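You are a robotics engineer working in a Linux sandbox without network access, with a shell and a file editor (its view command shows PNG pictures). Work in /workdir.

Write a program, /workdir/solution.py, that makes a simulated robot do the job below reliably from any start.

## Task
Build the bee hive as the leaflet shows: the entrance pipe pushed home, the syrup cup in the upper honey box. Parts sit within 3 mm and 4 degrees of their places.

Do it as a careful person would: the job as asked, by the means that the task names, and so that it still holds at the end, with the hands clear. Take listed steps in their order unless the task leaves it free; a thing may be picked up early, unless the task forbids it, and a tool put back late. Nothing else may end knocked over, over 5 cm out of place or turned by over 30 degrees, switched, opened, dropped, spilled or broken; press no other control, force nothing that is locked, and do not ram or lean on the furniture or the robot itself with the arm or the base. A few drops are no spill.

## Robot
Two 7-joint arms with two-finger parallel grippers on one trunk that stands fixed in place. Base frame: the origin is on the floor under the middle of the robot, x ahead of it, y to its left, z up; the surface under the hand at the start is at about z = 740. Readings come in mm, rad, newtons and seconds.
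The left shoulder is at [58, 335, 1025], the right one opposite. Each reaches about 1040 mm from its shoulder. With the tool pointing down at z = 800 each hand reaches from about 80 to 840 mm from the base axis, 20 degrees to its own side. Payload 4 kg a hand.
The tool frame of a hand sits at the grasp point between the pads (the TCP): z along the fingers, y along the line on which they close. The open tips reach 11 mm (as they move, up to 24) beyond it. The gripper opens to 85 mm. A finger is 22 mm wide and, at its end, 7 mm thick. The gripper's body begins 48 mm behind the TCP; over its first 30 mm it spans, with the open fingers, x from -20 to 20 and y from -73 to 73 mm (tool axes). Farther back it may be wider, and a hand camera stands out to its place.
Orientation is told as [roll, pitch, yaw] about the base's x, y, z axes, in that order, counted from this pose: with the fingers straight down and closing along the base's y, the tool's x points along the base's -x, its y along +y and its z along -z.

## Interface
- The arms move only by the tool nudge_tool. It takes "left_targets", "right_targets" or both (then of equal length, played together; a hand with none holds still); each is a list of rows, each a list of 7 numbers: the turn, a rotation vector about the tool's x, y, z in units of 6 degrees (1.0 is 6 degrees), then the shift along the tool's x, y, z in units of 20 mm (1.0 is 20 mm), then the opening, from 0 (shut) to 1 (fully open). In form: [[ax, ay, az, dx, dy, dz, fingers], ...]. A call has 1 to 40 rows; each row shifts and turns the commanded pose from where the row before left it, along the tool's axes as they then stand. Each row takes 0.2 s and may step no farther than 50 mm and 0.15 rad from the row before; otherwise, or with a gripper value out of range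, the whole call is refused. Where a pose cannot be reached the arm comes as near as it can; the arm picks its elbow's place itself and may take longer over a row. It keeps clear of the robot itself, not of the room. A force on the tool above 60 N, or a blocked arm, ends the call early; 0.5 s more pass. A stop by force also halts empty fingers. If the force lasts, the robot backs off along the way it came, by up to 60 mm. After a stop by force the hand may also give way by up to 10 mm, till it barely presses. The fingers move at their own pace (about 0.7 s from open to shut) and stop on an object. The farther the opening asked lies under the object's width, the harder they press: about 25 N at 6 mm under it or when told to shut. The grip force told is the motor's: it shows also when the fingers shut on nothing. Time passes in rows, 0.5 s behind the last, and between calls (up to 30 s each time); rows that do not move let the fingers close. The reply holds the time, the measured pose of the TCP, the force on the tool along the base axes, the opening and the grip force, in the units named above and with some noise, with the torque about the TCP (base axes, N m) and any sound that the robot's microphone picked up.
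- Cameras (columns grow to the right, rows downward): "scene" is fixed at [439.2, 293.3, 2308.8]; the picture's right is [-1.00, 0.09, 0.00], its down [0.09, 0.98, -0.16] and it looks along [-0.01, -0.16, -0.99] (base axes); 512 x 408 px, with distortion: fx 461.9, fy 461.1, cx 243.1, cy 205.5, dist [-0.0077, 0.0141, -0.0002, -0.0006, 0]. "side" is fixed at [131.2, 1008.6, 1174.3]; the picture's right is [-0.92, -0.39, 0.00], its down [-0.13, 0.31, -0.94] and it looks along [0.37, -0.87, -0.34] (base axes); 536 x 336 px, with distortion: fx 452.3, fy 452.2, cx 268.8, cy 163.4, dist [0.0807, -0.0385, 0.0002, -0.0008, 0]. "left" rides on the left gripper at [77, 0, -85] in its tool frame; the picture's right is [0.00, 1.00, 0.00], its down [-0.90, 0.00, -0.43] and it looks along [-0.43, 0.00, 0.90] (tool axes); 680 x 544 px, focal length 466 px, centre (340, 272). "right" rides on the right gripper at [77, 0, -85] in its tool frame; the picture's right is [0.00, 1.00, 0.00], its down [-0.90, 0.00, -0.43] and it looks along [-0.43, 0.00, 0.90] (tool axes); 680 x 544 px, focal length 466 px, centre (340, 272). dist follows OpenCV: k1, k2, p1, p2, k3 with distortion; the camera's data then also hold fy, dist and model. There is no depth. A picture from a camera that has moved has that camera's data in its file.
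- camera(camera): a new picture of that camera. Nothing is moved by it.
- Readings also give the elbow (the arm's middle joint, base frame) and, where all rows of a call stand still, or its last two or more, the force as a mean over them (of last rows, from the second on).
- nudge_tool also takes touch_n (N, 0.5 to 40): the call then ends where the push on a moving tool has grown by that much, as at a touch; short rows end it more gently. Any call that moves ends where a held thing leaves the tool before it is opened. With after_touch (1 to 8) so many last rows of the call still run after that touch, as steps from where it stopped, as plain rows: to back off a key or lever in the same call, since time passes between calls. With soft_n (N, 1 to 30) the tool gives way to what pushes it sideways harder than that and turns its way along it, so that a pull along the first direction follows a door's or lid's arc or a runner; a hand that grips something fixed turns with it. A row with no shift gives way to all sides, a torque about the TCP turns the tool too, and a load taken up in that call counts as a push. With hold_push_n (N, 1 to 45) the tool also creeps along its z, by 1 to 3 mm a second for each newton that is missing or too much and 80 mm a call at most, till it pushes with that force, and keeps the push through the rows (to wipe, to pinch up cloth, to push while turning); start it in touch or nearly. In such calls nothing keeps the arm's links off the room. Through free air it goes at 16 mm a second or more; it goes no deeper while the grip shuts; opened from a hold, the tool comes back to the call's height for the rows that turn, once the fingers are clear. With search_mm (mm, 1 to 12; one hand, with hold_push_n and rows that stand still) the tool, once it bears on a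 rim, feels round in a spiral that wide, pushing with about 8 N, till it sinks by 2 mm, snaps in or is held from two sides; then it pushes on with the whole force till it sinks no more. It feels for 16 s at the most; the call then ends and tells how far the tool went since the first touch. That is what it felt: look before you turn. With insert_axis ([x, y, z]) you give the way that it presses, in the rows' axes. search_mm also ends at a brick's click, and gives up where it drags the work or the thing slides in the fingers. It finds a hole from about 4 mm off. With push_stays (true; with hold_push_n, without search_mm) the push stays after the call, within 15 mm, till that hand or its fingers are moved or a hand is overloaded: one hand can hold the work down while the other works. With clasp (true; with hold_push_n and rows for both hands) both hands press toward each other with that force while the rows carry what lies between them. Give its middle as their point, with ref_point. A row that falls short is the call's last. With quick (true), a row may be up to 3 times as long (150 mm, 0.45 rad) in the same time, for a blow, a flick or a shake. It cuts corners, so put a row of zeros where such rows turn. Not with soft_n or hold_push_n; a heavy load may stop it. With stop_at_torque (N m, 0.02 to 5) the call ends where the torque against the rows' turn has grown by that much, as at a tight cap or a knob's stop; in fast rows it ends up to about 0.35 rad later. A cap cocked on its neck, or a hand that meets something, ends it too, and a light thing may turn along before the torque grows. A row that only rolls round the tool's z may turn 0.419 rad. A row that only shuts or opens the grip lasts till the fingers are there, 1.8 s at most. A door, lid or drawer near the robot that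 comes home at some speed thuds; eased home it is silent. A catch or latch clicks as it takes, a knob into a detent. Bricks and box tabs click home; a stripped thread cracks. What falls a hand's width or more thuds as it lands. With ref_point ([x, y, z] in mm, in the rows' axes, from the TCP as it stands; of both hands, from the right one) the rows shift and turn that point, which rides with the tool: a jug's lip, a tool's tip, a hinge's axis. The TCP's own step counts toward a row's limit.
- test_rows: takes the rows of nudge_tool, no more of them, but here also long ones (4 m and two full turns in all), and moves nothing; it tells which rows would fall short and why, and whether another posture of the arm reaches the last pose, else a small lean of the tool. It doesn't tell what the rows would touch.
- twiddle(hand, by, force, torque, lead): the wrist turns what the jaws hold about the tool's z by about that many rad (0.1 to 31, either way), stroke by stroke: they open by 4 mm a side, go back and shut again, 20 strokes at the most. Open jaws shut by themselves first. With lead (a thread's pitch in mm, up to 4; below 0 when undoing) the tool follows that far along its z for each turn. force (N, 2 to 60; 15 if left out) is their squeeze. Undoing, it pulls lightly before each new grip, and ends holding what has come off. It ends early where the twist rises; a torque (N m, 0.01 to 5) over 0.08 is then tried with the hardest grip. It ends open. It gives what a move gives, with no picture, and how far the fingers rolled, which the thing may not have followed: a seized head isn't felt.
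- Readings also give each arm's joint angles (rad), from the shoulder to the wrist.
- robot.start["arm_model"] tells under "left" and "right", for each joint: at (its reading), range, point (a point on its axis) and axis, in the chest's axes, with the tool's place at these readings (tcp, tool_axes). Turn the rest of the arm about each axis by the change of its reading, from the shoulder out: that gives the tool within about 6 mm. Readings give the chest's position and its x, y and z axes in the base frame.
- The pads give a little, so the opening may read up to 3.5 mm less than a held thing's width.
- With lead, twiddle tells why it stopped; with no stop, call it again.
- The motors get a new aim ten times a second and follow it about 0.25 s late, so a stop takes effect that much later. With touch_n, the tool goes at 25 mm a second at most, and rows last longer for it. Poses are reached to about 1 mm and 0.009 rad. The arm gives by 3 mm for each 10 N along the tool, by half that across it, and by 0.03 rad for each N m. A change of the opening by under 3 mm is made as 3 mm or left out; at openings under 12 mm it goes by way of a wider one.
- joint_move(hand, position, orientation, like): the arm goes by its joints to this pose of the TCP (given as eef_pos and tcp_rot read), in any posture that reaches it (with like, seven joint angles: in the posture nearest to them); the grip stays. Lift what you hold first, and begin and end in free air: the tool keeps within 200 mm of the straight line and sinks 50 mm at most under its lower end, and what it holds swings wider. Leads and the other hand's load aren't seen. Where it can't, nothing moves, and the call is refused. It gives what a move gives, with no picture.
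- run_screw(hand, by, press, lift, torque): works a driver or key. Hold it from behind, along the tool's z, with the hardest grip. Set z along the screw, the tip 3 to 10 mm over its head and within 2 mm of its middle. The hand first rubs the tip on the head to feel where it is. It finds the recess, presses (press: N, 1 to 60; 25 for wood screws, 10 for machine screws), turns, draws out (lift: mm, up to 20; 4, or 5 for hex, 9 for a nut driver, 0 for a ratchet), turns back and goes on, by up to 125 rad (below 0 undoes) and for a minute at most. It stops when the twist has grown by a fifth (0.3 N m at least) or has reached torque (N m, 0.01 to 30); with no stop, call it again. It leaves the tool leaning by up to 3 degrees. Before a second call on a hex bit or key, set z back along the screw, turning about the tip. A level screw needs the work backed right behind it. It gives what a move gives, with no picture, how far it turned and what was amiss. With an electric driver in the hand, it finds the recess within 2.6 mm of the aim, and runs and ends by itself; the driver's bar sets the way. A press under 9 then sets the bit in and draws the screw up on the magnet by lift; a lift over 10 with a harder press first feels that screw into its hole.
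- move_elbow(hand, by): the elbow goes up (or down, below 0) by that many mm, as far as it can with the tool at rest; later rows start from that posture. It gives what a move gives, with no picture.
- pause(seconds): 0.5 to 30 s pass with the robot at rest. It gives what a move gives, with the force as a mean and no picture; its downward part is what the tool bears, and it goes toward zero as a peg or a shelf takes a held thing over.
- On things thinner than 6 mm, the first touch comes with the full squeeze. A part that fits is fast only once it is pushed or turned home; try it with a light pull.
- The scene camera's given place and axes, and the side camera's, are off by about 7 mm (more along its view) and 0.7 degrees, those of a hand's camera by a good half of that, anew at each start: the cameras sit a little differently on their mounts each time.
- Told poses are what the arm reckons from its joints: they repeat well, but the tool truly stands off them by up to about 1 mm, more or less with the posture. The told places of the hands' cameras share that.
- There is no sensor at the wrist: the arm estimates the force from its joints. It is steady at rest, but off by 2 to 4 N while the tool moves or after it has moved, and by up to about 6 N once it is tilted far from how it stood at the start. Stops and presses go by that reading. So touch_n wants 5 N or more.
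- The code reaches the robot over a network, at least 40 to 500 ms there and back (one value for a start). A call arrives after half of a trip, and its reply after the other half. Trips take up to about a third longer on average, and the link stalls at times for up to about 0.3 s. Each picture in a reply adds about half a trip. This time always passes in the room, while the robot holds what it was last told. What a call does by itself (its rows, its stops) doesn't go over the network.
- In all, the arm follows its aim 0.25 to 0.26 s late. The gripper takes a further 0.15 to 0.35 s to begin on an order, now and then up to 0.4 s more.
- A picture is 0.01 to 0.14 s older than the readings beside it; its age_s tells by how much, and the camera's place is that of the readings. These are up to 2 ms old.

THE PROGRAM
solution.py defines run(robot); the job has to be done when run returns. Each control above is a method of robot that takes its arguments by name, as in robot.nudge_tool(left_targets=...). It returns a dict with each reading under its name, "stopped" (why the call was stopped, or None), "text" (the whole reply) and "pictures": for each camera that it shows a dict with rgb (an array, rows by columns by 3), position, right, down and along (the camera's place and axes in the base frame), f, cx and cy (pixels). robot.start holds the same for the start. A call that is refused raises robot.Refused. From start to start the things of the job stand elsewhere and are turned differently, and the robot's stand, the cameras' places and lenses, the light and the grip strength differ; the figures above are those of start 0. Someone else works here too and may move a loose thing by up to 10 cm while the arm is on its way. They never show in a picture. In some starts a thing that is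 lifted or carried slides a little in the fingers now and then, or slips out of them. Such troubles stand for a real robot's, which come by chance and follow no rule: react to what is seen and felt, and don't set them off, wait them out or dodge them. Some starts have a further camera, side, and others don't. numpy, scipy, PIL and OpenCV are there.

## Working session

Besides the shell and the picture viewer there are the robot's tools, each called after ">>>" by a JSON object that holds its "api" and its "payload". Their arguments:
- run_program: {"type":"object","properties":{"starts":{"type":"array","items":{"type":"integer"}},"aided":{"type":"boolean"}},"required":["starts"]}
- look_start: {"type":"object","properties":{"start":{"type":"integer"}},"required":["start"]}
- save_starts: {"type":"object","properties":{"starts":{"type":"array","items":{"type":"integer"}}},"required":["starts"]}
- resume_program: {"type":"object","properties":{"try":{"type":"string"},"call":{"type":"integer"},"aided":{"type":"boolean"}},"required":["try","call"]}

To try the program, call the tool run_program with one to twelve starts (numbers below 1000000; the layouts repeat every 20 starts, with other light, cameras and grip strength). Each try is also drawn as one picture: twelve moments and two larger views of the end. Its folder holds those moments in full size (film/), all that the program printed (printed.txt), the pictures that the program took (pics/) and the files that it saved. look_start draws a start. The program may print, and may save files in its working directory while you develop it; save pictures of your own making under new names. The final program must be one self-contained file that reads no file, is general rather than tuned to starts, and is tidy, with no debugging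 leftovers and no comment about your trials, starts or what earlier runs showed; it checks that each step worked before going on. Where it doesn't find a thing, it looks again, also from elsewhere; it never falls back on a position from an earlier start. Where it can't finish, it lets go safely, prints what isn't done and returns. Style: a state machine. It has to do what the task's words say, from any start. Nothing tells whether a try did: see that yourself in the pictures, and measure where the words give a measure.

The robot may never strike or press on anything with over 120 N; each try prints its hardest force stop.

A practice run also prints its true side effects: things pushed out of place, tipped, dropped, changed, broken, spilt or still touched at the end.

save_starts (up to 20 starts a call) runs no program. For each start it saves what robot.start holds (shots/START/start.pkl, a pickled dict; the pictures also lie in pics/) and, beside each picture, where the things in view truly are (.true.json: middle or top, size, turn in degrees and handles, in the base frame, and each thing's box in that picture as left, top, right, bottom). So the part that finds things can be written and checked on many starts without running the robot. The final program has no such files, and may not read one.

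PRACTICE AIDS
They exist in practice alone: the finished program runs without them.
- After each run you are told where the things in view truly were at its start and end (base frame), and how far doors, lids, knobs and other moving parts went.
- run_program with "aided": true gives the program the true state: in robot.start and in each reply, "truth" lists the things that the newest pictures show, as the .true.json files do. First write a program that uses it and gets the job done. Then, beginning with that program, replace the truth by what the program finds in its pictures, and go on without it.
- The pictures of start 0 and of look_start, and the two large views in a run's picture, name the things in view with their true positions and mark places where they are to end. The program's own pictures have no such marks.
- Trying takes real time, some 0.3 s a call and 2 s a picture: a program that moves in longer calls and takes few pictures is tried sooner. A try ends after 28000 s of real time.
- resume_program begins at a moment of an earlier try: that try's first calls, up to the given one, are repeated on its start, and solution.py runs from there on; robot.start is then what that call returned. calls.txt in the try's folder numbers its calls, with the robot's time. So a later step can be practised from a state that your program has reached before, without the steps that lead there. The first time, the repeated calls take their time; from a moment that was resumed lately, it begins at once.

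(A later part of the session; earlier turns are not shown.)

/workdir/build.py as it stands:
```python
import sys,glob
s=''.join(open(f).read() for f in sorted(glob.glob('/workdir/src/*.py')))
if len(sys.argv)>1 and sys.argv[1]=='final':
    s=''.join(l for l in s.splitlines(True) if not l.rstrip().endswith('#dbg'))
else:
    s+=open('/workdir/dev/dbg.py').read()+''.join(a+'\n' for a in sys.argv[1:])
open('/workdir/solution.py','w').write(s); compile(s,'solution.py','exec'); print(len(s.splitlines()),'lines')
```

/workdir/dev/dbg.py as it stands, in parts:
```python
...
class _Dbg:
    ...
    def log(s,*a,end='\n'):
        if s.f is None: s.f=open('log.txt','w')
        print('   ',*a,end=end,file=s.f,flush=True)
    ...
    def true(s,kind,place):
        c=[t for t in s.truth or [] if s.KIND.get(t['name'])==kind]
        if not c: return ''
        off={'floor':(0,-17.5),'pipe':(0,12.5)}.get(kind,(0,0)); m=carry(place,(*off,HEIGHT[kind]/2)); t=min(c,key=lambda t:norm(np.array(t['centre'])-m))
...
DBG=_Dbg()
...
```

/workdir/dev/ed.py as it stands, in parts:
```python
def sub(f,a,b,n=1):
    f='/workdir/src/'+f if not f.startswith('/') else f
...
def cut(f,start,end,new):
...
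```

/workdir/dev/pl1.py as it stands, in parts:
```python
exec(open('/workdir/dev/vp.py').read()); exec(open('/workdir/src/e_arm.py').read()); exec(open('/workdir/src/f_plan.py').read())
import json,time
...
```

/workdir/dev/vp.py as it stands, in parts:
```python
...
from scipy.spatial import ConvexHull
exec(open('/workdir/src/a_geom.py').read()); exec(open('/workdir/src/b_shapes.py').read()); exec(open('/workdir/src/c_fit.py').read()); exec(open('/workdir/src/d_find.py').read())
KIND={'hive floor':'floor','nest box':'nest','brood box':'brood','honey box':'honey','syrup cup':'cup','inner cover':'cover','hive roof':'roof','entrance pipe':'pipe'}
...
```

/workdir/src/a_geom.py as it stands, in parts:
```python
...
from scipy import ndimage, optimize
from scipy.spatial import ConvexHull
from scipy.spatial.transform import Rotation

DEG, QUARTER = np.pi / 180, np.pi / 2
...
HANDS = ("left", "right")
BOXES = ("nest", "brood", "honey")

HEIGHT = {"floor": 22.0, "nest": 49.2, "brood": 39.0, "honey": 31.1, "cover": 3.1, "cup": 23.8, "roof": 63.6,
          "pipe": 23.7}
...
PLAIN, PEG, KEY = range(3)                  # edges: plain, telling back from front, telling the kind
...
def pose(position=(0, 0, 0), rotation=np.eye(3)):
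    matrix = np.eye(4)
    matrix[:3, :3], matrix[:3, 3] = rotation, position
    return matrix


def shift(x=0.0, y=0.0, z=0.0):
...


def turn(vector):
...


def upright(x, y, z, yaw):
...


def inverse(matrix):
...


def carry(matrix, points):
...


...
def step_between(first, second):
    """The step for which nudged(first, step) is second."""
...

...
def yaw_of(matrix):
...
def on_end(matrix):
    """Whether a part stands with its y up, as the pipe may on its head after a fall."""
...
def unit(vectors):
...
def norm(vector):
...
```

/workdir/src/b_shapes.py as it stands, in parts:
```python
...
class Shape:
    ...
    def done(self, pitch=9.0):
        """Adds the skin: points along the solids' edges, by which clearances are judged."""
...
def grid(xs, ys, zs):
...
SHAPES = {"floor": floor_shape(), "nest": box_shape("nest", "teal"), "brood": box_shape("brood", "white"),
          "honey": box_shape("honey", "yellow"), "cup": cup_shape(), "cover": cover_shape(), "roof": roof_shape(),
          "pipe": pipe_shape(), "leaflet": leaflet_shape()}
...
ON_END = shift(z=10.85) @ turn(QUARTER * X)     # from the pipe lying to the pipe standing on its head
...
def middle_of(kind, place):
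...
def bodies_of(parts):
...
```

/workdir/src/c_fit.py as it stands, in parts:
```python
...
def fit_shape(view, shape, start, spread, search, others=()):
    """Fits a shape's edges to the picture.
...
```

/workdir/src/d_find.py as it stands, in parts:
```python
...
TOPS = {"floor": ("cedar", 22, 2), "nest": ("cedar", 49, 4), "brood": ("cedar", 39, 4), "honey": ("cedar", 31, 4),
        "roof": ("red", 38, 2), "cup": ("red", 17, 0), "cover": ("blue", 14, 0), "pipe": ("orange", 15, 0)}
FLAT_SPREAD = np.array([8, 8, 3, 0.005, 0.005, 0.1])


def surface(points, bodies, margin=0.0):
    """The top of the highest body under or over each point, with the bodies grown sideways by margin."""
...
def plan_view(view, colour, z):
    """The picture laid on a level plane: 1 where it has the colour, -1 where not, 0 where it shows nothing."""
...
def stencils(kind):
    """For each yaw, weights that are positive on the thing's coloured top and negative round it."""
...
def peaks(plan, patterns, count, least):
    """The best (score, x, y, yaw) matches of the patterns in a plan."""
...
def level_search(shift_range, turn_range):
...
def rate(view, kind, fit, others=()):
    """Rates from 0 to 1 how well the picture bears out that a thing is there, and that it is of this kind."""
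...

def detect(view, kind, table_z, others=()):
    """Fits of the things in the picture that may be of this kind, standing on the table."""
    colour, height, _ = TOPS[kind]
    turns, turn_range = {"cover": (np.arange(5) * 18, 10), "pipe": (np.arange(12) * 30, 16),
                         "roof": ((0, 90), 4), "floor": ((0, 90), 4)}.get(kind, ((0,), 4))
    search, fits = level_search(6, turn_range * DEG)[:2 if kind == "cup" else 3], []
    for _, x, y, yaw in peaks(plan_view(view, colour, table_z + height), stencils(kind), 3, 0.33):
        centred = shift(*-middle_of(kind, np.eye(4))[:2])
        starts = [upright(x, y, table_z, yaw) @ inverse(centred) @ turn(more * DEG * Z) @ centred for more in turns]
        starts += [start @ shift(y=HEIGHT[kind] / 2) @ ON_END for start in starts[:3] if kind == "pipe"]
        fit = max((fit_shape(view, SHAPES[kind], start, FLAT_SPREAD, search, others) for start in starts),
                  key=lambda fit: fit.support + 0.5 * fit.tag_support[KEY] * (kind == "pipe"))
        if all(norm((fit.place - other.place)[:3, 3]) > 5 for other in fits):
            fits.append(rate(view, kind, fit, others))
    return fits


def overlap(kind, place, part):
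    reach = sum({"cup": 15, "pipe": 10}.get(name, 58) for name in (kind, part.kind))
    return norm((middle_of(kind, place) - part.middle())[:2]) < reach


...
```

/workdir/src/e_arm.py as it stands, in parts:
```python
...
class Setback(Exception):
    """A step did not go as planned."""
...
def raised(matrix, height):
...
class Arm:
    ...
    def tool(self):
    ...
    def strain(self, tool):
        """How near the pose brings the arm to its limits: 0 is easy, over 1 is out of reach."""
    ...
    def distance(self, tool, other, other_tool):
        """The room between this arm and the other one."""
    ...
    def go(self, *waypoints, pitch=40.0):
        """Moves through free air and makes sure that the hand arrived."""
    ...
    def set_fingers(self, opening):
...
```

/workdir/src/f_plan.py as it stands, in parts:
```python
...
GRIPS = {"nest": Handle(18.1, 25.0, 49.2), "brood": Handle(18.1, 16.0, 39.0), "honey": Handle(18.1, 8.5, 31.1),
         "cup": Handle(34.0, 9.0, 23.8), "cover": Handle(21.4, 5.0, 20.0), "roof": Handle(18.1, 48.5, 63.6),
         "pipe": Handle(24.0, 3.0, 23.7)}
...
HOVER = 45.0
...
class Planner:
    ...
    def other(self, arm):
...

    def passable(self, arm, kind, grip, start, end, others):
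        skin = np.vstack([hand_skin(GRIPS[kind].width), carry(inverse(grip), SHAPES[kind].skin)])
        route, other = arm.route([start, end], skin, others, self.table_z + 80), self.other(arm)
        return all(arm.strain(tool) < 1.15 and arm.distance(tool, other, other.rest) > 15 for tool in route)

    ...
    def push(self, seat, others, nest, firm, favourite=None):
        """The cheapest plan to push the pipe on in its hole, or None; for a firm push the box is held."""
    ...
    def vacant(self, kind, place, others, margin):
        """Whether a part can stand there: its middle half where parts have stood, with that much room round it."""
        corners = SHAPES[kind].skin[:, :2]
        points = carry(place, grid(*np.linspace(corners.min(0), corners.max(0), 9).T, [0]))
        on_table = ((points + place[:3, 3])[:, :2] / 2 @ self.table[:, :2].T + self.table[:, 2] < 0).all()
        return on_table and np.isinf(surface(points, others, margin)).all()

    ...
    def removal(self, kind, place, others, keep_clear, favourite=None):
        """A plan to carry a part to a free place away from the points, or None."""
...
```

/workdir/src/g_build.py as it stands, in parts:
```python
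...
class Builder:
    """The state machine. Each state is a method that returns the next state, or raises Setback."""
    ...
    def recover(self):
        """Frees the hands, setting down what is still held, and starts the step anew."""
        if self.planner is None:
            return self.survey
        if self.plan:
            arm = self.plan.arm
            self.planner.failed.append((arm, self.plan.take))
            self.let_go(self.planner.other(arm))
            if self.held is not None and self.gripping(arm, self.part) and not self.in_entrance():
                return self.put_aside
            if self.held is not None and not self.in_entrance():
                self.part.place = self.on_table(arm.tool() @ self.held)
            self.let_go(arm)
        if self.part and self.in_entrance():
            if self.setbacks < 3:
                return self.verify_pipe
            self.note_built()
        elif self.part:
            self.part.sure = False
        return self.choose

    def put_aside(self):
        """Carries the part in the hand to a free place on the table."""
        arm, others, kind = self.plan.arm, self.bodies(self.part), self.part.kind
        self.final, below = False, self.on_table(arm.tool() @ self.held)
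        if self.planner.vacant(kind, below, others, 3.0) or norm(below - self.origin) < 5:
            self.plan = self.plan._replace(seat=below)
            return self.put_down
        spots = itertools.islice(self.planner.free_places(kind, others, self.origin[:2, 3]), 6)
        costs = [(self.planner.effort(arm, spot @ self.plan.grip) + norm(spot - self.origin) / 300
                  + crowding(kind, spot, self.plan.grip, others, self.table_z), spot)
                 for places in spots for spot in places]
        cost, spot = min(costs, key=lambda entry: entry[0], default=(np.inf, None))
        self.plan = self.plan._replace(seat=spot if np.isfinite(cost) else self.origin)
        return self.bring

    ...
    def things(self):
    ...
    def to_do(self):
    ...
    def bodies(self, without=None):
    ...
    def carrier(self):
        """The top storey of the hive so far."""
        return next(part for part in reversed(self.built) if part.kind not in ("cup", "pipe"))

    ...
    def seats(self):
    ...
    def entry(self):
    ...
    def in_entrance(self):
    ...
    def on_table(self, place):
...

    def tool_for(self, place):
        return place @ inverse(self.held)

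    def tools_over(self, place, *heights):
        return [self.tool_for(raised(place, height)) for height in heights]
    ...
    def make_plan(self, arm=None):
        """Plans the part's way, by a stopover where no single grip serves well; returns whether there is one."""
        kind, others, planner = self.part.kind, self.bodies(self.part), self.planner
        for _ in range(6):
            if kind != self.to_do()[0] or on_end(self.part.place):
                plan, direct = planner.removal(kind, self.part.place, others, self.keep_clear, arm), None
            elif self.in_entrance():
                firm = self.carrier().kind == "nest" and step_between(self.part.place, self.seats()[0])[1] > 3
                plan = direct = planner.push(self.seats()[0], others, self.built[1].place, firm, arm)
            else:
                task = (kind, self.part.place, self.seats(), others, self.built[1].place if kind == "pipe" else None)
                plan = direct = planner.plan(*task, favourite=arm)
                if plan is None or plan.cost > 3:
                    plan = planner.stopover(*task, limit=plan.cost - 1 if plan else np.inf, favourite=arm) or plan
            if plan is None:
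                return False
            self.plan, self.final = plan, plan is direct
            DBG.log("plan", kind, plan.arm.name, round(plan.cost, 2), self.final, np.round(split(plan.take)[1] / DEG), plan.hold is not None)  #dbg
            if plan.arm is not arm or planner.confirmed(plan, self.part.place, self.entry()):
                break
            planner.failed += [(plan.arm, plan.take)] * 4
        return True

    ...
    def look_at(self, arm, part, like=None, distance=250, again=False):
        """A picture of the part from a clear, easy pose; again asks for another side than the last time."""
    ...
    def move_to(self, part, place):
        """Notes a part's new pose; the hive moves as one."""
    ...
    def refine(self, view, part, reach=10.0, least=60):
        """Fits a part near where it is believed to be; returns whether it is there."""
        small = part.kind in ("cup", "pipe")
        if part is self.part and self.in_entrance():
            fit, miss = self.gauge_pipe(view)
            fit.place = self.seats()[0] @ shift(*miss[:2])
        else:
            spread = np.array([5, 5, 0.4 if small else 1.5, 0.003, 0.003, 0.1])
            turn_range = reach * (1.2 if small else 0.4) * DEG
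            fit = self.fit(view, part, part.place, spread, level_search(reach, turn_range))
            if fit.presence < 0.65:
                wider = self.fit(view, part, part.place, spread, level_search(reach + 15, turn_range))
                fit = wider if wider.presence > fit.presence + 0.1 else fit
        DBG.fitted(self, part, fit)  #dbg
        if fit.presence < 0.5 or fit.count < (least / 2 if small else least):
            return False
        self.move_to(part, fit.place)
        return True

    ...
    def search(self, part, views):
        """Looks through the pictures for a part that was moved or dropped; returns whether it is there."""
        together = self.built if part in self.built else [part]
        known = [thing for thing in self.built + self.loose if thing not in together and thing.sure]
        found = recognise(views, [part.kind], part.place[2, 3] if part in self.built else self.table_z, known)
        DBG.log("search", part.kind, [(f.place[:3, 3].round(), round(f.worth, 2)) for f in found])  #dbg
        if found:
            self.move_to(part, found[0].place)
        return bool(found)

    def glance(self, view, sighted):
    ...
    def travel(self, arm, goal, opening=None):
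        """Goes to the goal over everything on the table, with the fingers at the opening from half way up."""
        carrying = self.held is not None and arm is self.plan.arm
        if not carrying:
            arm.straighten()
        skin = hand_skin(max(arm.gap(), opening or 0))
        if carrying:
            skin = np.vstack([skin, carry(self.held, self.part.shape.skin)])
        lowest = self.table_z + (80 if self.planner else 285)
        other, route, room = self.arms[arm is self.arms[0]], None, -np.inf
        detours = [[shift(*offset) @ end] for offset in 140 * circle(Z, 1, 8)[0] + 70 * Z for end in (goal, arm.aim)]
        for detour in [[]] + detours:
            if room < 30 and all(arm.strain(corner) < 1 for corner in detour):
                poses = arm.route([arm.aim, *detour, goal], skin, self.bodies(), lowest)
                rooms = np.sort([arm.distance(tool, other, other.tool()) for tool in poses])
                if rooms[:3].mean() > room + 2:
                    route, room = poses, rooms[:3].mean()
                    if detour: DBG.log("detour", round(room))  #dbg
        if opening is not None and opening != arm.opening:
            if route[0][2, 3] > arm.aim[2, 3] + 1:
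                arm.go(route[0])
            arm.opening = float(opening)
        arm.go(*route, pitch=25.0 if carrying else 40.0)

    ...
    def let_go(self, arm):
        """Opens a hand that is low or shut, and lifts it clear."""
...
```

View /tmp/m.png

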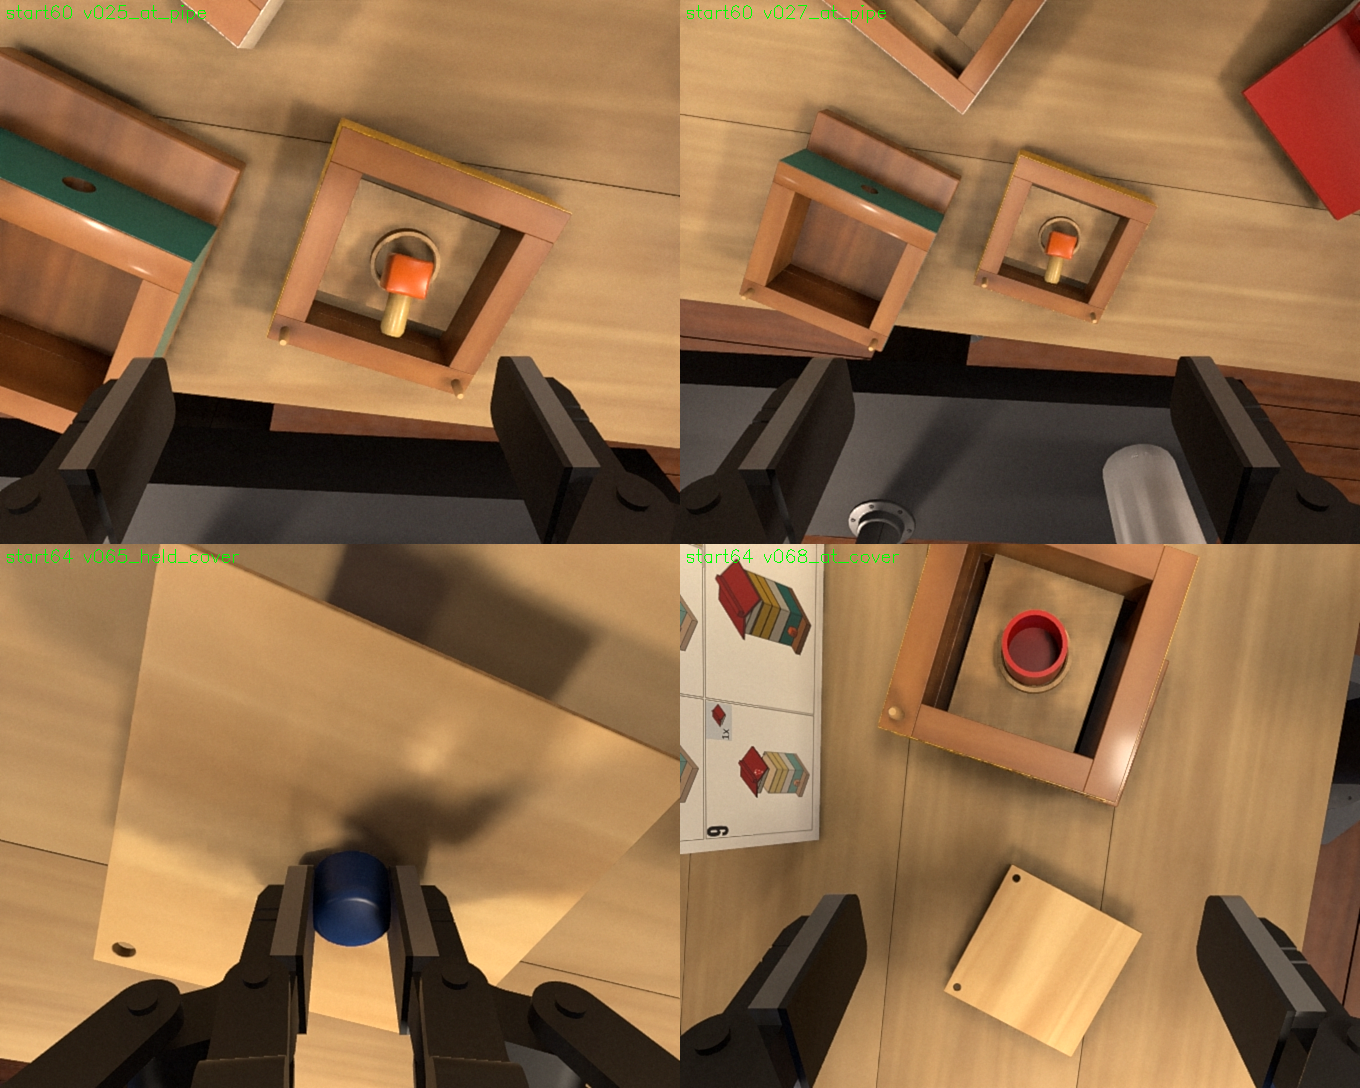

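```bash
cd /workdir && export OMP_NUM_THREADS=1 && cp -r src /tmp/src_029 && python3 - <<'E'
exec(open('dev/ed.py').read())
sub('a_geom.py','''from scipy.spatial import ConvexHull
''','''from scipy.sparse.csgraph import dijkstra
from scipy.spatial import ConvexHull, KDTree
''')
sub('a_geom.py','''BOXES = ("nest", "brood", "honey")
''','''BOXES, SMALL = ("nest", "brood", "honey"), ("cup", "pipe")
''')
for f in ('d_find.py','g_build.py'): sub(f,'in ("cup", "pipe")','in SMALL',0)
cut('d_find.py','def detect(view','def overlap(','''def guesses(view, kind, z):
    """For each patch of the kind's colour, the level poses at that height which would explain it, and a search."""
    colour, height, _ = TOPS[kind]
    turns, turn_range = {"cover": (np.arange(5) * 18, 10), "pipe": (np.arange(12) * 30, 16),
                         "roof": ((0, 90), 4), "floor": ((0, 90), 4)}.get(kind, ((0,), 4))
    centred = shift(*-middle_of(kind, np.eye(4))[:2])
    for _, x, y, yaw in peaks(plan_view(view, colour, z + height), stencils(kind), 3, 0.33):
        yield ([upright(x, y, z, yaw) @ inverse(centred) @ turn(more * DEG * Z) @ centred for more in turns],
               level_search(6, turn_range * DEG)[:2 if kind == "cup" else 3])


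def detect(view, kind, table_z, others=()):
    """Fits of the things in the picture that may be of this kind, standing on the table."""
    fits = []
    for starts, search in guesses(view, kind, table_z):
        starts += [start @ shift(y=HEIGHT[kind] / 2) @ ON_END for start in starts[:3] if kind == "pipe"]
        fit = max((fit_shape(view, SHAPES[kind], start, FLAT_SPREAD, search, others) for start in starts),
                  key=lambda fit: fit.support + 0.5 * fit.tag_support[KEY] * (kind == "pipe"))
        if all(norm((fit.place - other.place)[:3, 3]) > 5 for other in fits):
            fits.append(rate(view, kind, fit, others))
    return fits


def resting(kind, place, table_z, others):
    """The pose in which a part comes to lie when it is let straight down onto the table and the other things."""
    shape, level = SHAPES[kind], upright(*place[:2, 3], 0, yaw_of(place))
    sole = grid(*np.linspace(shape.skin.min(0) + 1, shape.skin.max(0) - 1, 22).T[:2], [0])
    needed = np.maximum(surface(carry(level, sole), others, 1.0), table_z) + surface(sole, [(shape, turn(np.pi * Y))])
    levers, solid = np.cross(sole, Z) + Z, np.isfinite(needed)
    *tilt, z = optimize.linprog(Z, -levers[solid], -needed[solid], bounds=[(-0.7, 0.7), (-0.7, 0.7), (0, None)]).x
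    return shift(z=z) @ level @ turn((*np.arctan(tilt), 0))


def fit_askew(views, kind, start, search, others):
    """Fits a part that may lie at a slant to several pictures in turn; returns its mean quality and its pose."""
    shape, place, qualities = SHAPES[kind], start, []
    for view, steps in itertools.product(views, (search, np.diag(ASKEW_SPREAD)[2:5])):
        fit = fit_shape(view, shape, place, ASKEW_SPREAD, steps, others)
        place = fit.place
        qualities.append(rate(view, kind, fit, others).quality)
    return np.mean(qualities[1::2]), place


def find_fallen(views, kind, table_z, others):
    """The pose of a part that has come to lie on other things, or None."""
    top, found = max(carry(place, shape.skin)[:, 2].max() for shape, place in others if shape.spots.size), []
    for view, z in itertools.product(views, np.arange(table_z + 10, top + 10, 20)):
        for starts, search in guesses(view, kind, z):
            starts = [resting(kind, start, table_z, others) for start in starts]
            found += [fit_askew([view], kind, start, 1.5 * search, others) for start in starts if abs(start[2, 3] - z) < 20]
    found = [fit_askew(views, kind, place, level_search(5, 0)[:2], others)
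             for _, place in sorted(found, key=lambda entry: -entry[0])[:8]]
    for quality, place in sorted(found, key=lambda entry: -entry[0]):
        if quality > 0.5 and abs(resting(kind, place, table_z, others)[2, 3] - place[2, 3]) < 18:
            return place
    return None


''')
sub('d_find.py','''FLAT_SPREAD = np.array([8, 8, 3, 0.005, 0.005, 0.1])
''','''FLAT_SPREAD, ASKEW_SPREAD = np.array([[8, 8, 3, 0.005, 0.005, 0.1], [8, 8, 8, 0.15, 0.15, 0.1]])
''')
sub('f_plan.py','''    def passable(self''','''    def over_table(self, points, margin=0.0):
        """Which points lie within the space where parts have stood."""
        return (points[:, :2] @ self.table[:, :2].T + self.table[:, 2] < -margin).all(1)

    def bare_track(self, start, end, others):
        """Points on the way from start to end that keep over bare table as far as they can."""
        spots = np.vstack([start, end, grid(np.arange(200, 900, 10), np.arange(-700, 701, 10), [0])[:, :2]])
        risk = 0.4 + sum(np.isfinite(surface(spots, others, margin)) | ~self.over_table(spots, margin)
                         for margin in (0.0, 12.0, 25.0))
        links = KDTree(spots).sparse_distance_matrix(KDTree(spots), 25.0, output_type="coo_matrix")
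        links.data *= risk[links.row] + risk[links.col]
        onward, track = dijkstra(links, indices=1, return_predecessors=True)[1], [0]
        while onward[track[-1]] > 1:
            track.append(onward[track[-1]])
        return spots[track]

    def lane(self, arm, kind, goal, others):
        """The corners for carrying a part: round other things if it is small, and turned before it nears its place."""
        start, end = arm.aim[:2, 3], goal[:2, 3]
        track = self.bare_track(start, end, others) if kind in SMALL else np.linspace(start, end, 2)
        if kind not in SMALL:
            return [shift(*(start - end) * min(1, 170 / (norm(start - end) + 1))) @ goal]
        way = [arm.aim] + arm.way(arm.aim, goal, 10.0)
        tools = [way[len(way) * k // len(track)] for k in range(len(track))]
        return [shift(*spot - tool[:2, 3]) @ tool for spot, tool in zip(track, tools)][1:]

    def passable(self''')
sub('f_plan.py','''        track = self.bare_track(start, end, others) if kind in SMALL else np.linspace(start, end, 2)
''','')
sub('f_plan.py','''        way = [arm.aim] + arm.way(arm.aim, goal, 10.0)
''','''        track, way = self.bare_track(start, end, others), [arm.aim] + arm.way(arm.aim, goal, 5.0)
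''')
sub('f_plan.py','''        on_table = ((points + place[:3, 3])[:, :2] / 2 @ self.table[:, :2].T + self.table[:, 2] < 0).all()
        return on_table and''','''        return self.over_table((points + place[:3, 3]) / 2).all() and''')
sub('g_build.py','''        for detour in [[]] + detours:
            if room < 30 and all(arm.strain(corner) < 1 for corner in detour):
                poses = arm.route([arm.aim, *detour, goal], skin, self.bodies(), lowest)
                rooms = np.sort([arm.distance(tool, other, other.tool()) for tool in poses])
                if rooms[:3].mean() > room + 2:
                    route, room = poses, rooms[:3].mean()
                    if detour: DBG.log("detour", round(room))  #dbg
''','''        lanes = [self.planner.lane(arm, self.part.kind, goal, self.bodies())] if carrying else []
        for detour in lanes + [[]] + detours:
            if room < 30 and all(arm.strain(corner) < 1 for corner in detour):
                poses = arm.route([arm.aim, *detour, goal], skin, self.bodies(), lowest)
                rooms = np.sort([arm.distance(tool, other, other.tool()) for tool in poses])
                if rooms[:3].mean() > room + 2 and not (detour and max(map(arm.strain, poses)) > 1.1):
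                    route, room = poses, rooms[:3].mean()
                    if detour or lanes: DBG.log("lane" if lanes and detour is lanes[0] else "detour", len(detour), len(poses), round(room))  #dbg
''')
sub('g_build.py','''    def tool_for(self, place):''','''    def askew(self, part):
        """Whether a loose part lies on something other than the table."""
        step = step_between(self.on_table(part.place), part.place)
        return part in self.loose and (norm(step[:3]) > 7 or norm(step[3:]) > 3 * DEG)

    def tool_for(self, place):''')
sub('g_build.py','''            if kind != self.to_do()[0] or on_end(self.part.place):
                plan, direct = planner.removal(kind, self.part.place, others, self.keep_clear, arm), None
            elif self.in_entrance():
                firm = self.carrier().kind == "nest" and step_between(self.part.place, self.seats()[0])[1] > 3
                plan = direct = planner.push(self.seats()[0], others, self.built[1].place, firm, arm)
''','''            if self.in_entrance():
                firm = self.carrier().kind == "nest" and step_between(self.part.place, self.seats()[0])[1] > 3
                plan = direct = planner.push(self.seats()[0], others, self.built[1].place, firm, arm)
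            elif kind != self.to_do()[0] or on_end(self.part.place) or self.askew(self.part):
                plan, direct = planner.removal(kind, self.part.place, others, self.keep_clear, arm), None
''')
sub('g_build.py','''            spread = np.array([5, 5, 0.4 if small else 1.5, 0.003, 0.003, 0.1])
''','''            spread = ASKEW_SPREAD / 3 if self.askew(part) else np.array([5, 5, 0.4 if small else 1.5, 0.003, 0.003, 0.1])
''')
sub('g_build.py','''            if self.held is not None and not self.in_entrance():
                self.part.place = self.on_table(arm.tool() @ self.held)
''','''            if self.held is not None and not self.in_entrance():
                self.part.place = resting(self.part.kind, arm.tool() @ self.held, self.table_z, self.bodies())
                self.let_go(arm)
                return self.find_dropped
''')
sub('g_build.py','''    def put_aside(self):''','''    def find_dropped(self):
        """Looks from two sides where the part that left the hand has come to lie."""
        part, self.part.sure = self.part, False
        self.search(part, [self.look_at(self.plan.arm, part, distance=330, again=k > 0) for k in range(2)])
        return self.choose

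    def put_aside(self):''')
sub('g_build.py','''        if found:
            self.move_to(part, found[0].place)
        return bool(found)
''','''        place = found[0].place if found else None
        if part in self.loose and len(views) == 2:
            place = find_fallen(views, part.kind, self.table_z, bodies_of(known), place)
            DBG.log("fallen", None if place is None else (place[:3, 3].round(), round(np.arccos(place[2, 2]) / DEG), DBG.true(part.kind, place)))  #dbg
        if place is not None:
            self.move_to(part, place)
        return place is not None
''')
sub('d_find.py','''def find_fallen(views, kind, table_z, others):
    """The pose of a part that has come to lie on other things, or None."""''','''def find_fallen(views, kind, table_z, others, flat):
    """The pose of a part that has come to lie on other things, or else flat."""''')
sub('d_find.py','''            return place
    return None
''','''            return place if flat is None or place[2, 3] > table_z + 7 and not on_end(flat) else flat
    return flat
''')
E
cat >> dev/dbg.py <<'E'
def droppy(kinds,far=55):
    _bring=Builder.bring; done=[]
    def bring(self):
        if not self.final or self.part in done or self.part.kind not in kinds: return _bring(self)
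        done.append(self.part); arm=self.plan.arm
        rng=np.random.default_rng(int(abs(self.arms[0].shoulder[0]*1000+self.built[0].place[0,3]))+len(self.built))
        a=arm.aim; goal=self.tool_for(raised(self.entry(),HOVER)); self.travel(arm,goal)
        d=rng.uniform(0,{'nest':120,'pipe':30}.get(self.part.kind,far)); goal=shift(*d*unit((a-goal)[:2,3]))@goal
        arm.go(goal); DBG.log('PRINT DROP',self.part.kind,round(d)); arm.set_fingers(GRIPS[self.part.kind].width+6)
        raise Setback(f'(dbg) dropped {self.part.kind} {d:.0f}')
    Builder.bring=bring
E
python3 build.py "droppy(STEPS)" "SETBACKS_PER_STEP=3" "SECOND_SWEEP=()"
```

```text
2003 lines
```

>>> {"api": "run_program", "payload": {"starts": [0,2,6,7,10,12,15,19], "aided": true}}

```text
start 0: the program ran to its end; ended at 1064 s after 492 calls; force stops 0; side effects: none; picture: runs/030_start0/film.png
truly, at the start (base frame, mm): hive floor middle [374.0, -8.0, 757.0], turned 67.0 degrees; nest box middle [380.0, 243.0, 771.0], turned 92.0 degrees; brood box middle [573.0, -87.0, 766.0], turned -125.0 degrees; honey box middle [371.0, -195.0, 762.0], turned 74.0 degrees; honey box middle [601.0, 212.0, 762.0], turned 114.0 degrees; syrup cup middle [418.0, 402.0, 752.0], turned -5.0 degrees; inner cover middle [559.0, 482.0, 750.0], turned -139.0 degrees; hive roof middle [522.0, -441.0, 772.0], turned 139.0 degrees; entrance pipe middle [301.0, -398.0, 752.0], turned 7.0 degrees
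truly, at the end (base frame, mm): hive floor middle [370.0, -6.0, 757.0], turned 67.0 degrees; nest box middle [354.0, 1.0, 793.0], turned 67.0 degrees; brood box middle [354.0, 2.0, 838.0], turned 67.0 degrees; honey box middle [354.0, 2.0, 874.0], turned 67.0 degrees; honey box middle [355.0, 2.0, 906.0], turned 67.0 degrees; syrup cup middle [356.0, 31.0, 905.0], turned 52.0 degrees; inner cover middle [559.0, 482.0, 750.0], turned -139.0 degrees; hive roof middle [522.0, -441.0, 772.0], turned 139.0 degrees; entrance pipe middle [414.0, -24.0, 785.0], turned -114.0 degrees
Setback: (dbg) dropped nest 22
Setback: (dbg) dropped pipe 14
Setback: (dbg) dropped brood 54
Setback: (dbg) dropped honey 54
Setback: (dbg) dropped honey 44
Setback: (dbg) dropped cup 25
Setback: no grip reaches the syrup cup and its place
Setback: no grip reaches the syrup cup and its place
Setback: no grip reaches the syrup cup and its place
Not done: syrup cup, inner cover, roof.

start 2: the program ran to its end; ended at 936 s after 470 calls; force stops 0; side effects: none; picture: runs/030_start2/film.png
truly, at the start (base frame, mm): hive floor middle [431.0, -11.0, 757.0], turned -81.0 degrees; nest box middle [401.0, 165.0, 771.0], turned -173.0 degrees; brood box middle [556.0, -206.0, 766.0], turned -14.0 degrees; honey box middle [389.0, -228.0, 762.0], turned -84.0 degrees; honey box middle [579.0, 221.0, 762.0], turned -170.0 degrees; syrup cup middle [283.0, 194.0, 752.0], turned 29.0 degrees; inner cover middle [539.0, 396.0, 750.0], turned -153.0 degrees; hive roof middle [547.0, -446.0, 772.0], turned 90.0 degrees; entrance pipe middle [373.0, -372.0, 752.0], turned 72.0 degrees; hive leaflet middle [804.0, 7.0, 873.0], turned -92.0 degrees
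truly, at the end (base frame, mm): hive floor middle [434.0, -11.0, 757.0], turned -81.0 degrees; nest box middle [450.0, -9.0, 793.0], turned -81.0 degrees; brood box middle [450.0, -9.0, 838.0], turned -81.0 degrees; honey box middle [450.0, -9.0, 874.0], turned -81.0 degrees; honey box middle [450.0, -9.0, 906.0], turned -82.0 degrees; syrup cup middle [420.0, 7.0, 904.0], turned -27.0 degrees; inner cover middle [539.0, 396.0, 750.0], turned -153.0 degrees; hive roof middle [547.0, -446.0, 772.0], turned 90.0 degrees; entrance pipe middle [386.0, -19.0, 785.0], turned -80.0 degrees
Setback: the nest box is not where it was
Setback: (dbg) dropped nest 41
Setback: (dbg) dropped pipe 28
Setback: (dbg) dropped brood 32
Setback: the right hand was stopped: stopped in row 6 (right hand): the held thing left the tool; the commanded pose is now the measured one
Setback: (dbg) dropped honey 29
Setback: (dbg) dropped cup 30
Setback: no grip reaches the syrup cup and its place
Setback: no grip reaches the syrup cup and its place
Setback: no grip reaches the syrup cup and its place
Not done: syrup cup, inner cover, roof.

start 6: the program ran to its end; ended at 1016 s after 519 calls; force stops 0; side effects: none; picture: runs/030_start6/film.png
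truly, at the start (base frame, mm): hive floor middle [608.0, 8.0, 757.0], turned -89.0 degrees; nest box middle [520.0, 161.0, 771.0], turned 92.0 degrees; brood box middle [702.0, -146.0, 766.0], turned 173.0 degrees; honey box middle [500.0, -174.0, 762.0], turned -109.0 degrees; honey box middle [705.0, 180.0, 762.0], turned 145.0 degrees; syrup cup middle [546.0, 397.0, 752.0], turned -108.0 degrees; inner cover middle [702.0, 420.0, 750.0], turned -42.0 degrees; hive roof middle [669.0, -377.0, 772.0], turned -108.0 degrees; entrance pipe middle [456.0, -360.0, 752.0], turned 24.0 degrees
truly, at the end (base frame, mm): hive floor middle [615.0, 7.0, 757.0], turned -90.0 degrees; nest box middle [633.0, 7.0, 793.0], turned -90.0 degrees; brood box middle [633.0, 8.0, 838.0], turned -90.0 degrees; honey box middle [632.0, 7.0, 906.0], turned -90.0 degrees; honey box middle [633.0, 7.0, 874.0], turned -90.0 degrees; syrup cup middle [620.0, 34.0, 905.0], turned 156.0 degrees; inner cover middle [702.0, 420.0, 750.0], turned -42.0 degrees; hive roof middle [669.0, -377.0, 772.0], turned -108.0 degrees; entrance pipe middle [569.0, 7.0, 785.0], turned 90.0 degrees
Setback: (dbg) dropped nest 9
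Setback: (dbg) dropped pipe 9
Setback: (dbg) dropped brood 50
Setback: the brood box is not where it was
Setback: (dbg) dropped honey 22
Setback: (dbg) dropped honey 9
Setback: (dbg) dropped cup 25
Setback: no grip reaches the syrup cup and its place
Setback: no grip reaches the syrup cup and its place
Setback: no grip reaches the syrup cup and its place
Not done: syrup cup, inner cover, roof.

start 7: the program ran to its end; ended at 570 s after 268 calls; force stops 0; side effects: none; picture: runs/030_start7/film.png
truly, at the start (base frame, mm): hive floor middle [508.0, 141.0, 757.0], turned -85.0 degrees; nest box middle [384.0, 323.0, 771.0], turned 171.0 degrees; brood box middle [589.0, -59.0, 766.0], turned -121.0 degrees; honey box middle [411.0, -52.0, 762.0], turned -178.0 degrees; honey box middle [575.0, 324.0, 762.0], turned -69.0 degrees; syrup cup middle [432.0, 475.0, 752.0], turned -115.0 degrees; inner cover middle [650.0, 591.0, 750.0], turned 63.0 degrees; hive roof middle [581.0, -305.0, 772.0], turned -162.0 degrees; entrance pipe middle [410.0, -250.0, 752.0], turned -13.0 degrees
truly, at the end (base frame, mm): hive floor middle [508.0, 141.0, 757.0], turned -85.0 degrees; nest box middle [525.0, 142.0, 793.0], turned -85.0 degrees; brood box middle [600.0, -60.0, 766.0], turned 135.0 degrees; honey box middle [411.0, -52.0, 762.0], turned -178.0 degrees; honey box middle [575.0, 324.0, 762.0], turned -69.0 degrees; syrup cup middle [432.0, 475.0, 752.0], turned -115.0 degrees; inner cover middle [650.0, 591.0, 750.0], turned 63.0 degrees; hive roof middle [581.0, -305.0, 772.0], turned -162.0 degrees; entrance pipe middle [141.0, 159.0, 58.0], turned 152.0 degrees
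Setback: (dbg) dropped nest 2
Setback: the nest box has slid too far in the fingers
Setback: (dbg) dropped pipe 1
Setback: no grip reaches the entrance pipe and its place
Setback: the entrance pipe is not to be found
Not done: entrance pipe, brood box, honey box, honey box, syrup cup, inner cover, roof.

start 10: the program ran to its end; ended at 976 s after 413 calls; force stops 0; side effects: hive entrance on the floor; picture: runs/030_start10/film.png
truly, at the start (base frame, mm): hive floor middle [525.0, -37.0, 757.0], turned -97.0 degrees; nest box middle [509.0, 197.0, 771.0], turned -177.0 degrees; brood box middle [734.0, -81.0, 766.0], turned -92.0 degrees; honey box middle [553.0, -254.0, 762.0], turned -136.0 degrees; honey box middle [711.0, 185.0, 762.0], turned -52.0 degrees; syrup cup middle [444.0, 356.0, 752.0], turned -111.0 degrees; inner cover middle [693.0, 396.0, 750.0], turned -55.0 degrees; hive roof middle [775.0, -459.0, 772.0], turned 161.0 degrees; entrance pipe middle [488.0, -453.0, 752.0], turned 49.0 degrees
truly, at the end (base frame, mm): hive floor middle [525.0, -37.0, 757.0], turned -97.0 degrees; nest box middle [543.0, -40.0, 793.0], turned -98.0 degrees; brood box middle [748.0, -238.0, 766.0], turned -90.0 degrees; honey box middle [553.0, -254.0, 762.0], turned -136.0 degrees; honey box middle [711.0, 185.0, 762.0], turned -52.0 degrees; syrup cup middle [444.0, 356.0, 752.0], turned -111.0 degrees; inner cover middle [693.0, 396.0, 750.0], turned -55.0 degrees; hive roof middle [775.0, -459.0, 772.0], turned 161.0 degrees; entrance pipe middle [403.0, -114.0, 12.0], turned 1.0 degrees
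Setback: (dbg) dropped nest 87
Setback: the nest box is not where it was
Setback: (dbg) dropped pipe 19
Setback: the entrance pipe is not to be found
Setback: the entrance pipe is not to be found
Not done: entrance pipe, brood box, honey box, honey box, syrup cup, inner cover, roof.

start 12: the program ran to its end; ended at 910 s after 360 calls; force stops 0; side effects: hive entrance on the floor; picture: runs/030_start12/film.png
truly, at the start (base frame, mm): hive floor middle [462.0, 82.0, 757.0], turned -92.0 degrees; nest box middle [319.0, 241.0, 771.0], turned -84.0 degrees; brood box middle [550.0, -97.0, 766.0], turned -84.0 degrees; honey box middle [370.0, -128.0, 762.0], turned 33.0 degrees; honey box middle [496.0, 276.0, 762.0], turned -62.0 degrees; syrup cup middle [288.0, 460.0, 752.0], turned 7.0 degrees; inner cover middle [632.0, 484.0, 750.0], turned -161.0 degrees; hive roof middle [462.0, -354.0, 772.0], turned 26.0 degrees; entrance pipe middle [319.0, -277.0, 752.0], turned 17.0 degrees; hive leaflet middle [781.0, 136.0, 873.0], turned -86.0 degrees
truly, at the end (base frame, mm): hive floor middle [461.0, 82.0, 757.0], turned -92.0 degrees; nest box middle [479.0, 82.0, 793.0], turned -91.0 degrees; brood box middle [301.0, 211.0, 766.0], turned -135.0 degrees; honey box middle [511.0, -120.0, 762.0], turned 0.0 degrees; honey box middle [497.0, 277.0, 762.0], turned -62.0 degrees; syrup cup middle [288.0, 460.0, 752.0], turned 7.0 degrees; inner cover middle [632.0, 484.0, 750.0], turned -161.0 degrees; hive roof middle [462.0, -354.0, 772.0], turned 26.0 degrees; entrance pipe middle [920.0, 386.0, 12.0], turned 97.0 degrees
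Setback: (dbg) dropped nest 108
Setback: (dbg) dropped pipe 15
Setback: no grip reaches the entrance pipe and its place
Setback: the entrance pipe is not to be found
Setback: the entrance pipe is not to be found
Not done: entrance pipe, brood box, honey box, honey box, syrup cup, inner cover, roof.

start 15: the program ran to its end; ended at 401 s after 168 calls; force stops 0; side effects: none; picture: runs/030_start15/film.png
truly, at the start (base frame, mm): hive floor middle [501.0, -52.0, 757.0], turned -91.0 degrees; nest box middle [349.0, 161.0, 771.0], turned -84.0 degrees; brood box middle [558.0, -241.0, 766.0], turned -169.0 degrees; honey box middle [351.0, -270.0, 762.0], turned 179.0 degrees; honey box middle [542.0, 149.0, 762.0], turned -73.0 degrees; syrup cup middle [343.0, 318.0, 752.0], turned -44.0 degrees; inner cover middle [482.0, 402.0, 750.0], turned -102.0 degrees; hive roof middle [525.0, -489.0, 772.0], turned -102.0 degrees; entrance pipe middle [330.0, -107.0, 752.0], turned 125.0 degrees; hive leaflet middle [810.0, 12.0, 873.0], turned -70.0 degrees
truly, at the end (base frame, mm): hive floor middle [501.0, -52.0, 757.0], turned -91.0 degrees; nest box middle [519.0, -52.0, 793.0], turned -90.0 degrees; brood box middle [558.0, -241.0, 766.0], turned -169.0 degrees; honey box middle [351.0, -270.0, 762.0], turned 179.0 degrees; honey box middle [542.0, 149.0, 762.0], turned -73.0 degrees; syrup cup middle [343.0, 318.0, 752.0], turned -44.0 degrees; inner cover middle [482.0, 402.0, 750.0], turned -102.0 degrees; hive roof middle [525.0, -489.0, 772.0], turned -102.0 degrees; entrance pipe middle [399.0, -57.0, 752.0], turned -10.0 degrees
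Setback: (dbg) dropped nest 56
Setback: (dbg) dropped pipe 11
Setback: the right hand was stopped: stopped in row 5 (right hand): the held thing left the tool; the commanded pose is now the measured one
Setback: no grip reaches the entrance pipe and its place
Setback: no grip reaches the entrance pipe and its place
Not done: entrance pipe, brood box, honey box, honey box, syrup cup, inner cover, roof.

start 19: the program ran to its end; ended at 1536 s after 773 calls; force stops 0; side effects: none; picture: runs/030_start19/film.png
truly, at the start (base frame, mm): hive floor middle [493.0, 45.0, 757.0], turned 6.0 degrees; nest box middle [480.0, 255.0, 771.0], turned 176.0 degrees; brood box middle [672.0, -72.0, 766.0], turned 177.0 degrees; honey box middle [473.0, -157.0, 762.0], turned 61.0 degrees; honey box middle [691.0, 148.0, 762.0], turned 6.0 degrees; syrup cup middle [471.0, 394.0, 752.0], turned 144.0 degrees; inner cover middle [684.0, 436.0, 750.0], turned -121.0 degrees; hive roof middle [707.0, -354.0, 772.0], turned 96.0 degrees; entrance pipe middle [414.0, -317.0, 752.0], turned 153.0 degrees
truly, at the end (base frame, mm): hive floor middle [492.0, 55.0, 757.0], turned 7.0 degrees; nest box middle [490.0, 73.0, 793.0], turned 7.0 degrees; brood box middle [489.0, 72.0, 838.0], turned 7.0 degrees; honey box middle [490.0, 72.0, 906.0], turned 7.0 degrees; honey box middle [489.0, 72.0, 874.0], turned 7.0 degrees; syrup cup middle [491.0, 72.0, 900.0], turned -172.0 degrees; inner cover middle [490.0, 72.0, 926.0], turned 7.0 degrees; hive roof middle [491.0, 71.0, 952.0], turned -173.0 degrees; entrance pipe middle [498.0, 9.0, 785.0], turned 112.0 degrees
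Setback: (dbg) dropped nest 86
Setback: the nest box is not where it was
Setback: (dbg) dropped pipe 24
Setback: (dbg) dropped brood 6
Setback: (dbg) dropped honey 36
Setback: (dbg) dropped honey 38
Setback: (dbg) dropped cup 30
Setback: (dbg) dropped cover 49
Setback: (dbg) dropped roof 35
The hive is built.
```

```bash
cd /workdir && for s in 0 2 6 7 10 12 15 19; do echo "-- $s"; grep -E "DROP|fallen|not where" runs/030_start$s/log.txt | sed 's/array//; s/PRINT//; s/  */ /g' | tr '\n' ' ' | sed 's/DROP/\nDROP/g' | cut -c1-220; echo; done; python3 dev/vv.py 030_start0:$(grep -A8 "DROP cup" runs/030_start0/log.txt | grep -m1 -o "pic [0-9]*" | cut -c5-) 030_start2:$(grep -A8 "DROP cup" runs/030_start2/log.txt | grep -m1 -o "pic [0-9]*" | cut -c5-) 030_start6:$(grep -A8 "DROP cup" runs/030_start6/log.txt | grep -m1 -o "pic [0-9]*" | cut -c5-) 030_start15:$(grep -o "pic [0-9]*" runs/030_start15/log.txt | tail -1| cut -c5-) 030_start0:$(grep -A8 "DROP cup" runs/030_start0/log.txt | grep -m1 -o "pic [0-9]*" | cut -c5-)
```

```text
-- 0
 
DROP nest 22  fallen (([356., -5., 762.]), 0, 'true-est [0.6 0.5 0.4] yaw -0.1 tilt 0')  
DROP pipe 14  fallen (([476., -80., 740.]), 0, 'true-est [-0.6 0.2 0.3] yaw -179.3 tilt 180')  
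DROP brood 54  fallen (([453., -64., 778.]), 35, 'true-est [3.1 -2.2 -37.9] yaw 0.3 tilt 35')  
DROP honey 54  fallen (([ 284., -114., 742.]), 0, 'true-est [0.4 0.1 -2.2] yaw -0.2 tilt 0')  
DROP honey 44  fallen (([387., 37., 885.]), 1, 'true-est [1.3 1.1 -0.8] yaw 0.2 tilt 0')  
DROP cup 25  fallen (([354., 28., 887.]), 19, 'true-est [1.7 -1.3 -1.7] yaw 53.1 tilt 20') 

-- 2
 Setback: the nest box is not where it was  
DROP nest 41  fallen (([426., 14., 762.]), 0, 'true-est [0.6 -0.7 -0.3] yaw -90.0 tilt 0')  
DROP pipe 28  fallen (([ 297., -149., 740.]), 0, 'true-est [0.5 0.2 0.1] yaw 0.8 tilt 0')  
DROP brood 32  fallen (([464., -31., 820.]), 7, 'true-est [-0.4 -0.8 -8.0] yaw -89.7 tilt 7')  fallen (([ 393., -208., 741.]), 0, 'true-est [0.1 -0.5 -1.2] yaw -0.1 tilt 0')  
DROP honey 29  fallen (([467., 13., 889.]), 10, 'true-est [-0.5 -0.4 -16.3] yaw -89.5 tilt 10')  
DROP cup 30  fallen (([422., 5., 891.]), 15, 'true-est [0.2 0.6 -2.6] yaw -24.9 tilt 16') 

-- 6
 
DROP nest 9  fallen (([613., 13., 768.]), 5, 'true-est [-1.1 0.3 -5.6] yaw -89.7 tilt 6')  
DROP pipe 9  fallen (([465., -4., 739.]), 0, 'true-est [-0.5 1.5 1.4] yaw -179.5 tilt 180')  
DROP brood 50  fallen (([636., -41., 822.]), 7, 'true-est [-1.2 0.0 -10.5] yaw -89.9 tilt 7')  Setback: the brood box is not where it was  fallen (([ 735., -219., 740.]), 0, 'true-est [-1.9 0.9 -0.3] yaw 0.4 tilt 0')  
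DROP honey 22  fallen (([636., 25., 859.]), 7, 'true-est [-1.0 1.0 -7.1] yaw -90.1 tilt 6')  
DROP honey 9  fallen (([631., -4., 891.]), 6, 'true-est [-0.0 0.1 -6.7] yaw -89.7 tilt 6')  
DROP cup 25  fallen (([623., 31., 887.]), 18, 'true-est [-1.8 0.1 -2.0] yaw 156.3 tilt 20') 

-- 7
 
DROP nest 2  fallen (([522., 142., 770.]), 6, 'true-est [-1.0 0.1 -8.0] yaw -90.2 tilt 6')  
DROP pipe 1  fallen (([569., 114., 802.]), 33, 'true-est [-410.8 47.0 -756.4] yaw 56.9 tilt 90')  fallen None  fallen None 

-- 10
 
DROP nest 87  fallen (([502., 55., 756.]), 11, 'true-est [-1.0 3.0 -16.0] yaw 179.6 tilt 11')  Setback: the nest box is not where it was  
DROP pipe 19  fallen None  fallen (([ 783., -139., 741.]), 0, 'true-est [-380.7 12.5 -740.6] yaw 1.9 tilt 90')  fallen None  fallen None  fallen None  fallen None  fallen None  fallen None 

-- 12
 
DROP nest 108  fallen (([389., 160., 760.]), 15, 'true-est [-0.5 0.0 -19.7] yaw -180.0 tilt 15')  
DROP pipe 15  fallen (([523., 119., 794.]), 31, 'true-est [413.6 268.0 -794.3] yaw 6.5 tilt 90')  fallen None  fallen None  fallen None  fallen (([ 303., -114., 741.]), 0, 'true-est [610.3 510.9 -740.8] yaw -116.3 tilt 9

-- 15
 
DROP nest 56  fallen (([500., -10., 762.]), 0, 'true-est [0.5 -0.3 0.2] yaw -90.3 tilt 0')  
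DROP pipe 11  fallen (([343., -89., 740.]), 0, 'true-est [0.5 -0.3 0.4] yaw -89.9 tilt 90')  fallen (([397., -68., 741.]), 0, 'true-est [0.0 -0.9 -0.9] yaw -0.3 tilt 0') 

-- 19
 
DROP nest 86  fallen (([484., 170., 758.]), 17, 'true-est [-0.6 1.4 -18.4] yaw -0.4 tilt 18')  Setback: the nest box is not where it was  fallen (([533., 207., 740.]), 0, 'true-est [0.2 -0.4 0.4] yaw 0.0 tilt 0')  
DROP pipe 24  fallen (([507., -73., 740.]), 0, 'true-est [0.3 -0.4 -0.0] yaw -88.9 tilt 90')  
DROP brood 6  fallen (([495., 74., 821.]), 6, 'true-est [-0.1 -0.4 -9.2] yaw -0.3 tilt 5')  
DROP honey 36  fallen (([527., 88., 854.]), 3, 'true-est [0.5 0.2 -1.7] yaw 0.1 tilt 0')  
DROP honey 38  fallen (([481., 31., 885.]), 1, 'true-est [-0.1 -0.2 -1.2] yaw -0.5 tilt 0')  
DROP cup 30  fallen (([490., 73., 887.]), 3, 'true-est [0.6 -0.4 1.1] yaw 158.9 tilt 0')  
DROP cover 49  fallen (([518., 109., 924.]), 10, 'true-est [-0.5 -1.1 -17.1] yaw -0.8 tilt 10')  
DROP roof 35  fallen (([507., 40., 919.]), 1, 'true-est [0.6 0.7 1.5] yaw -0.3 tilt 0') 
```

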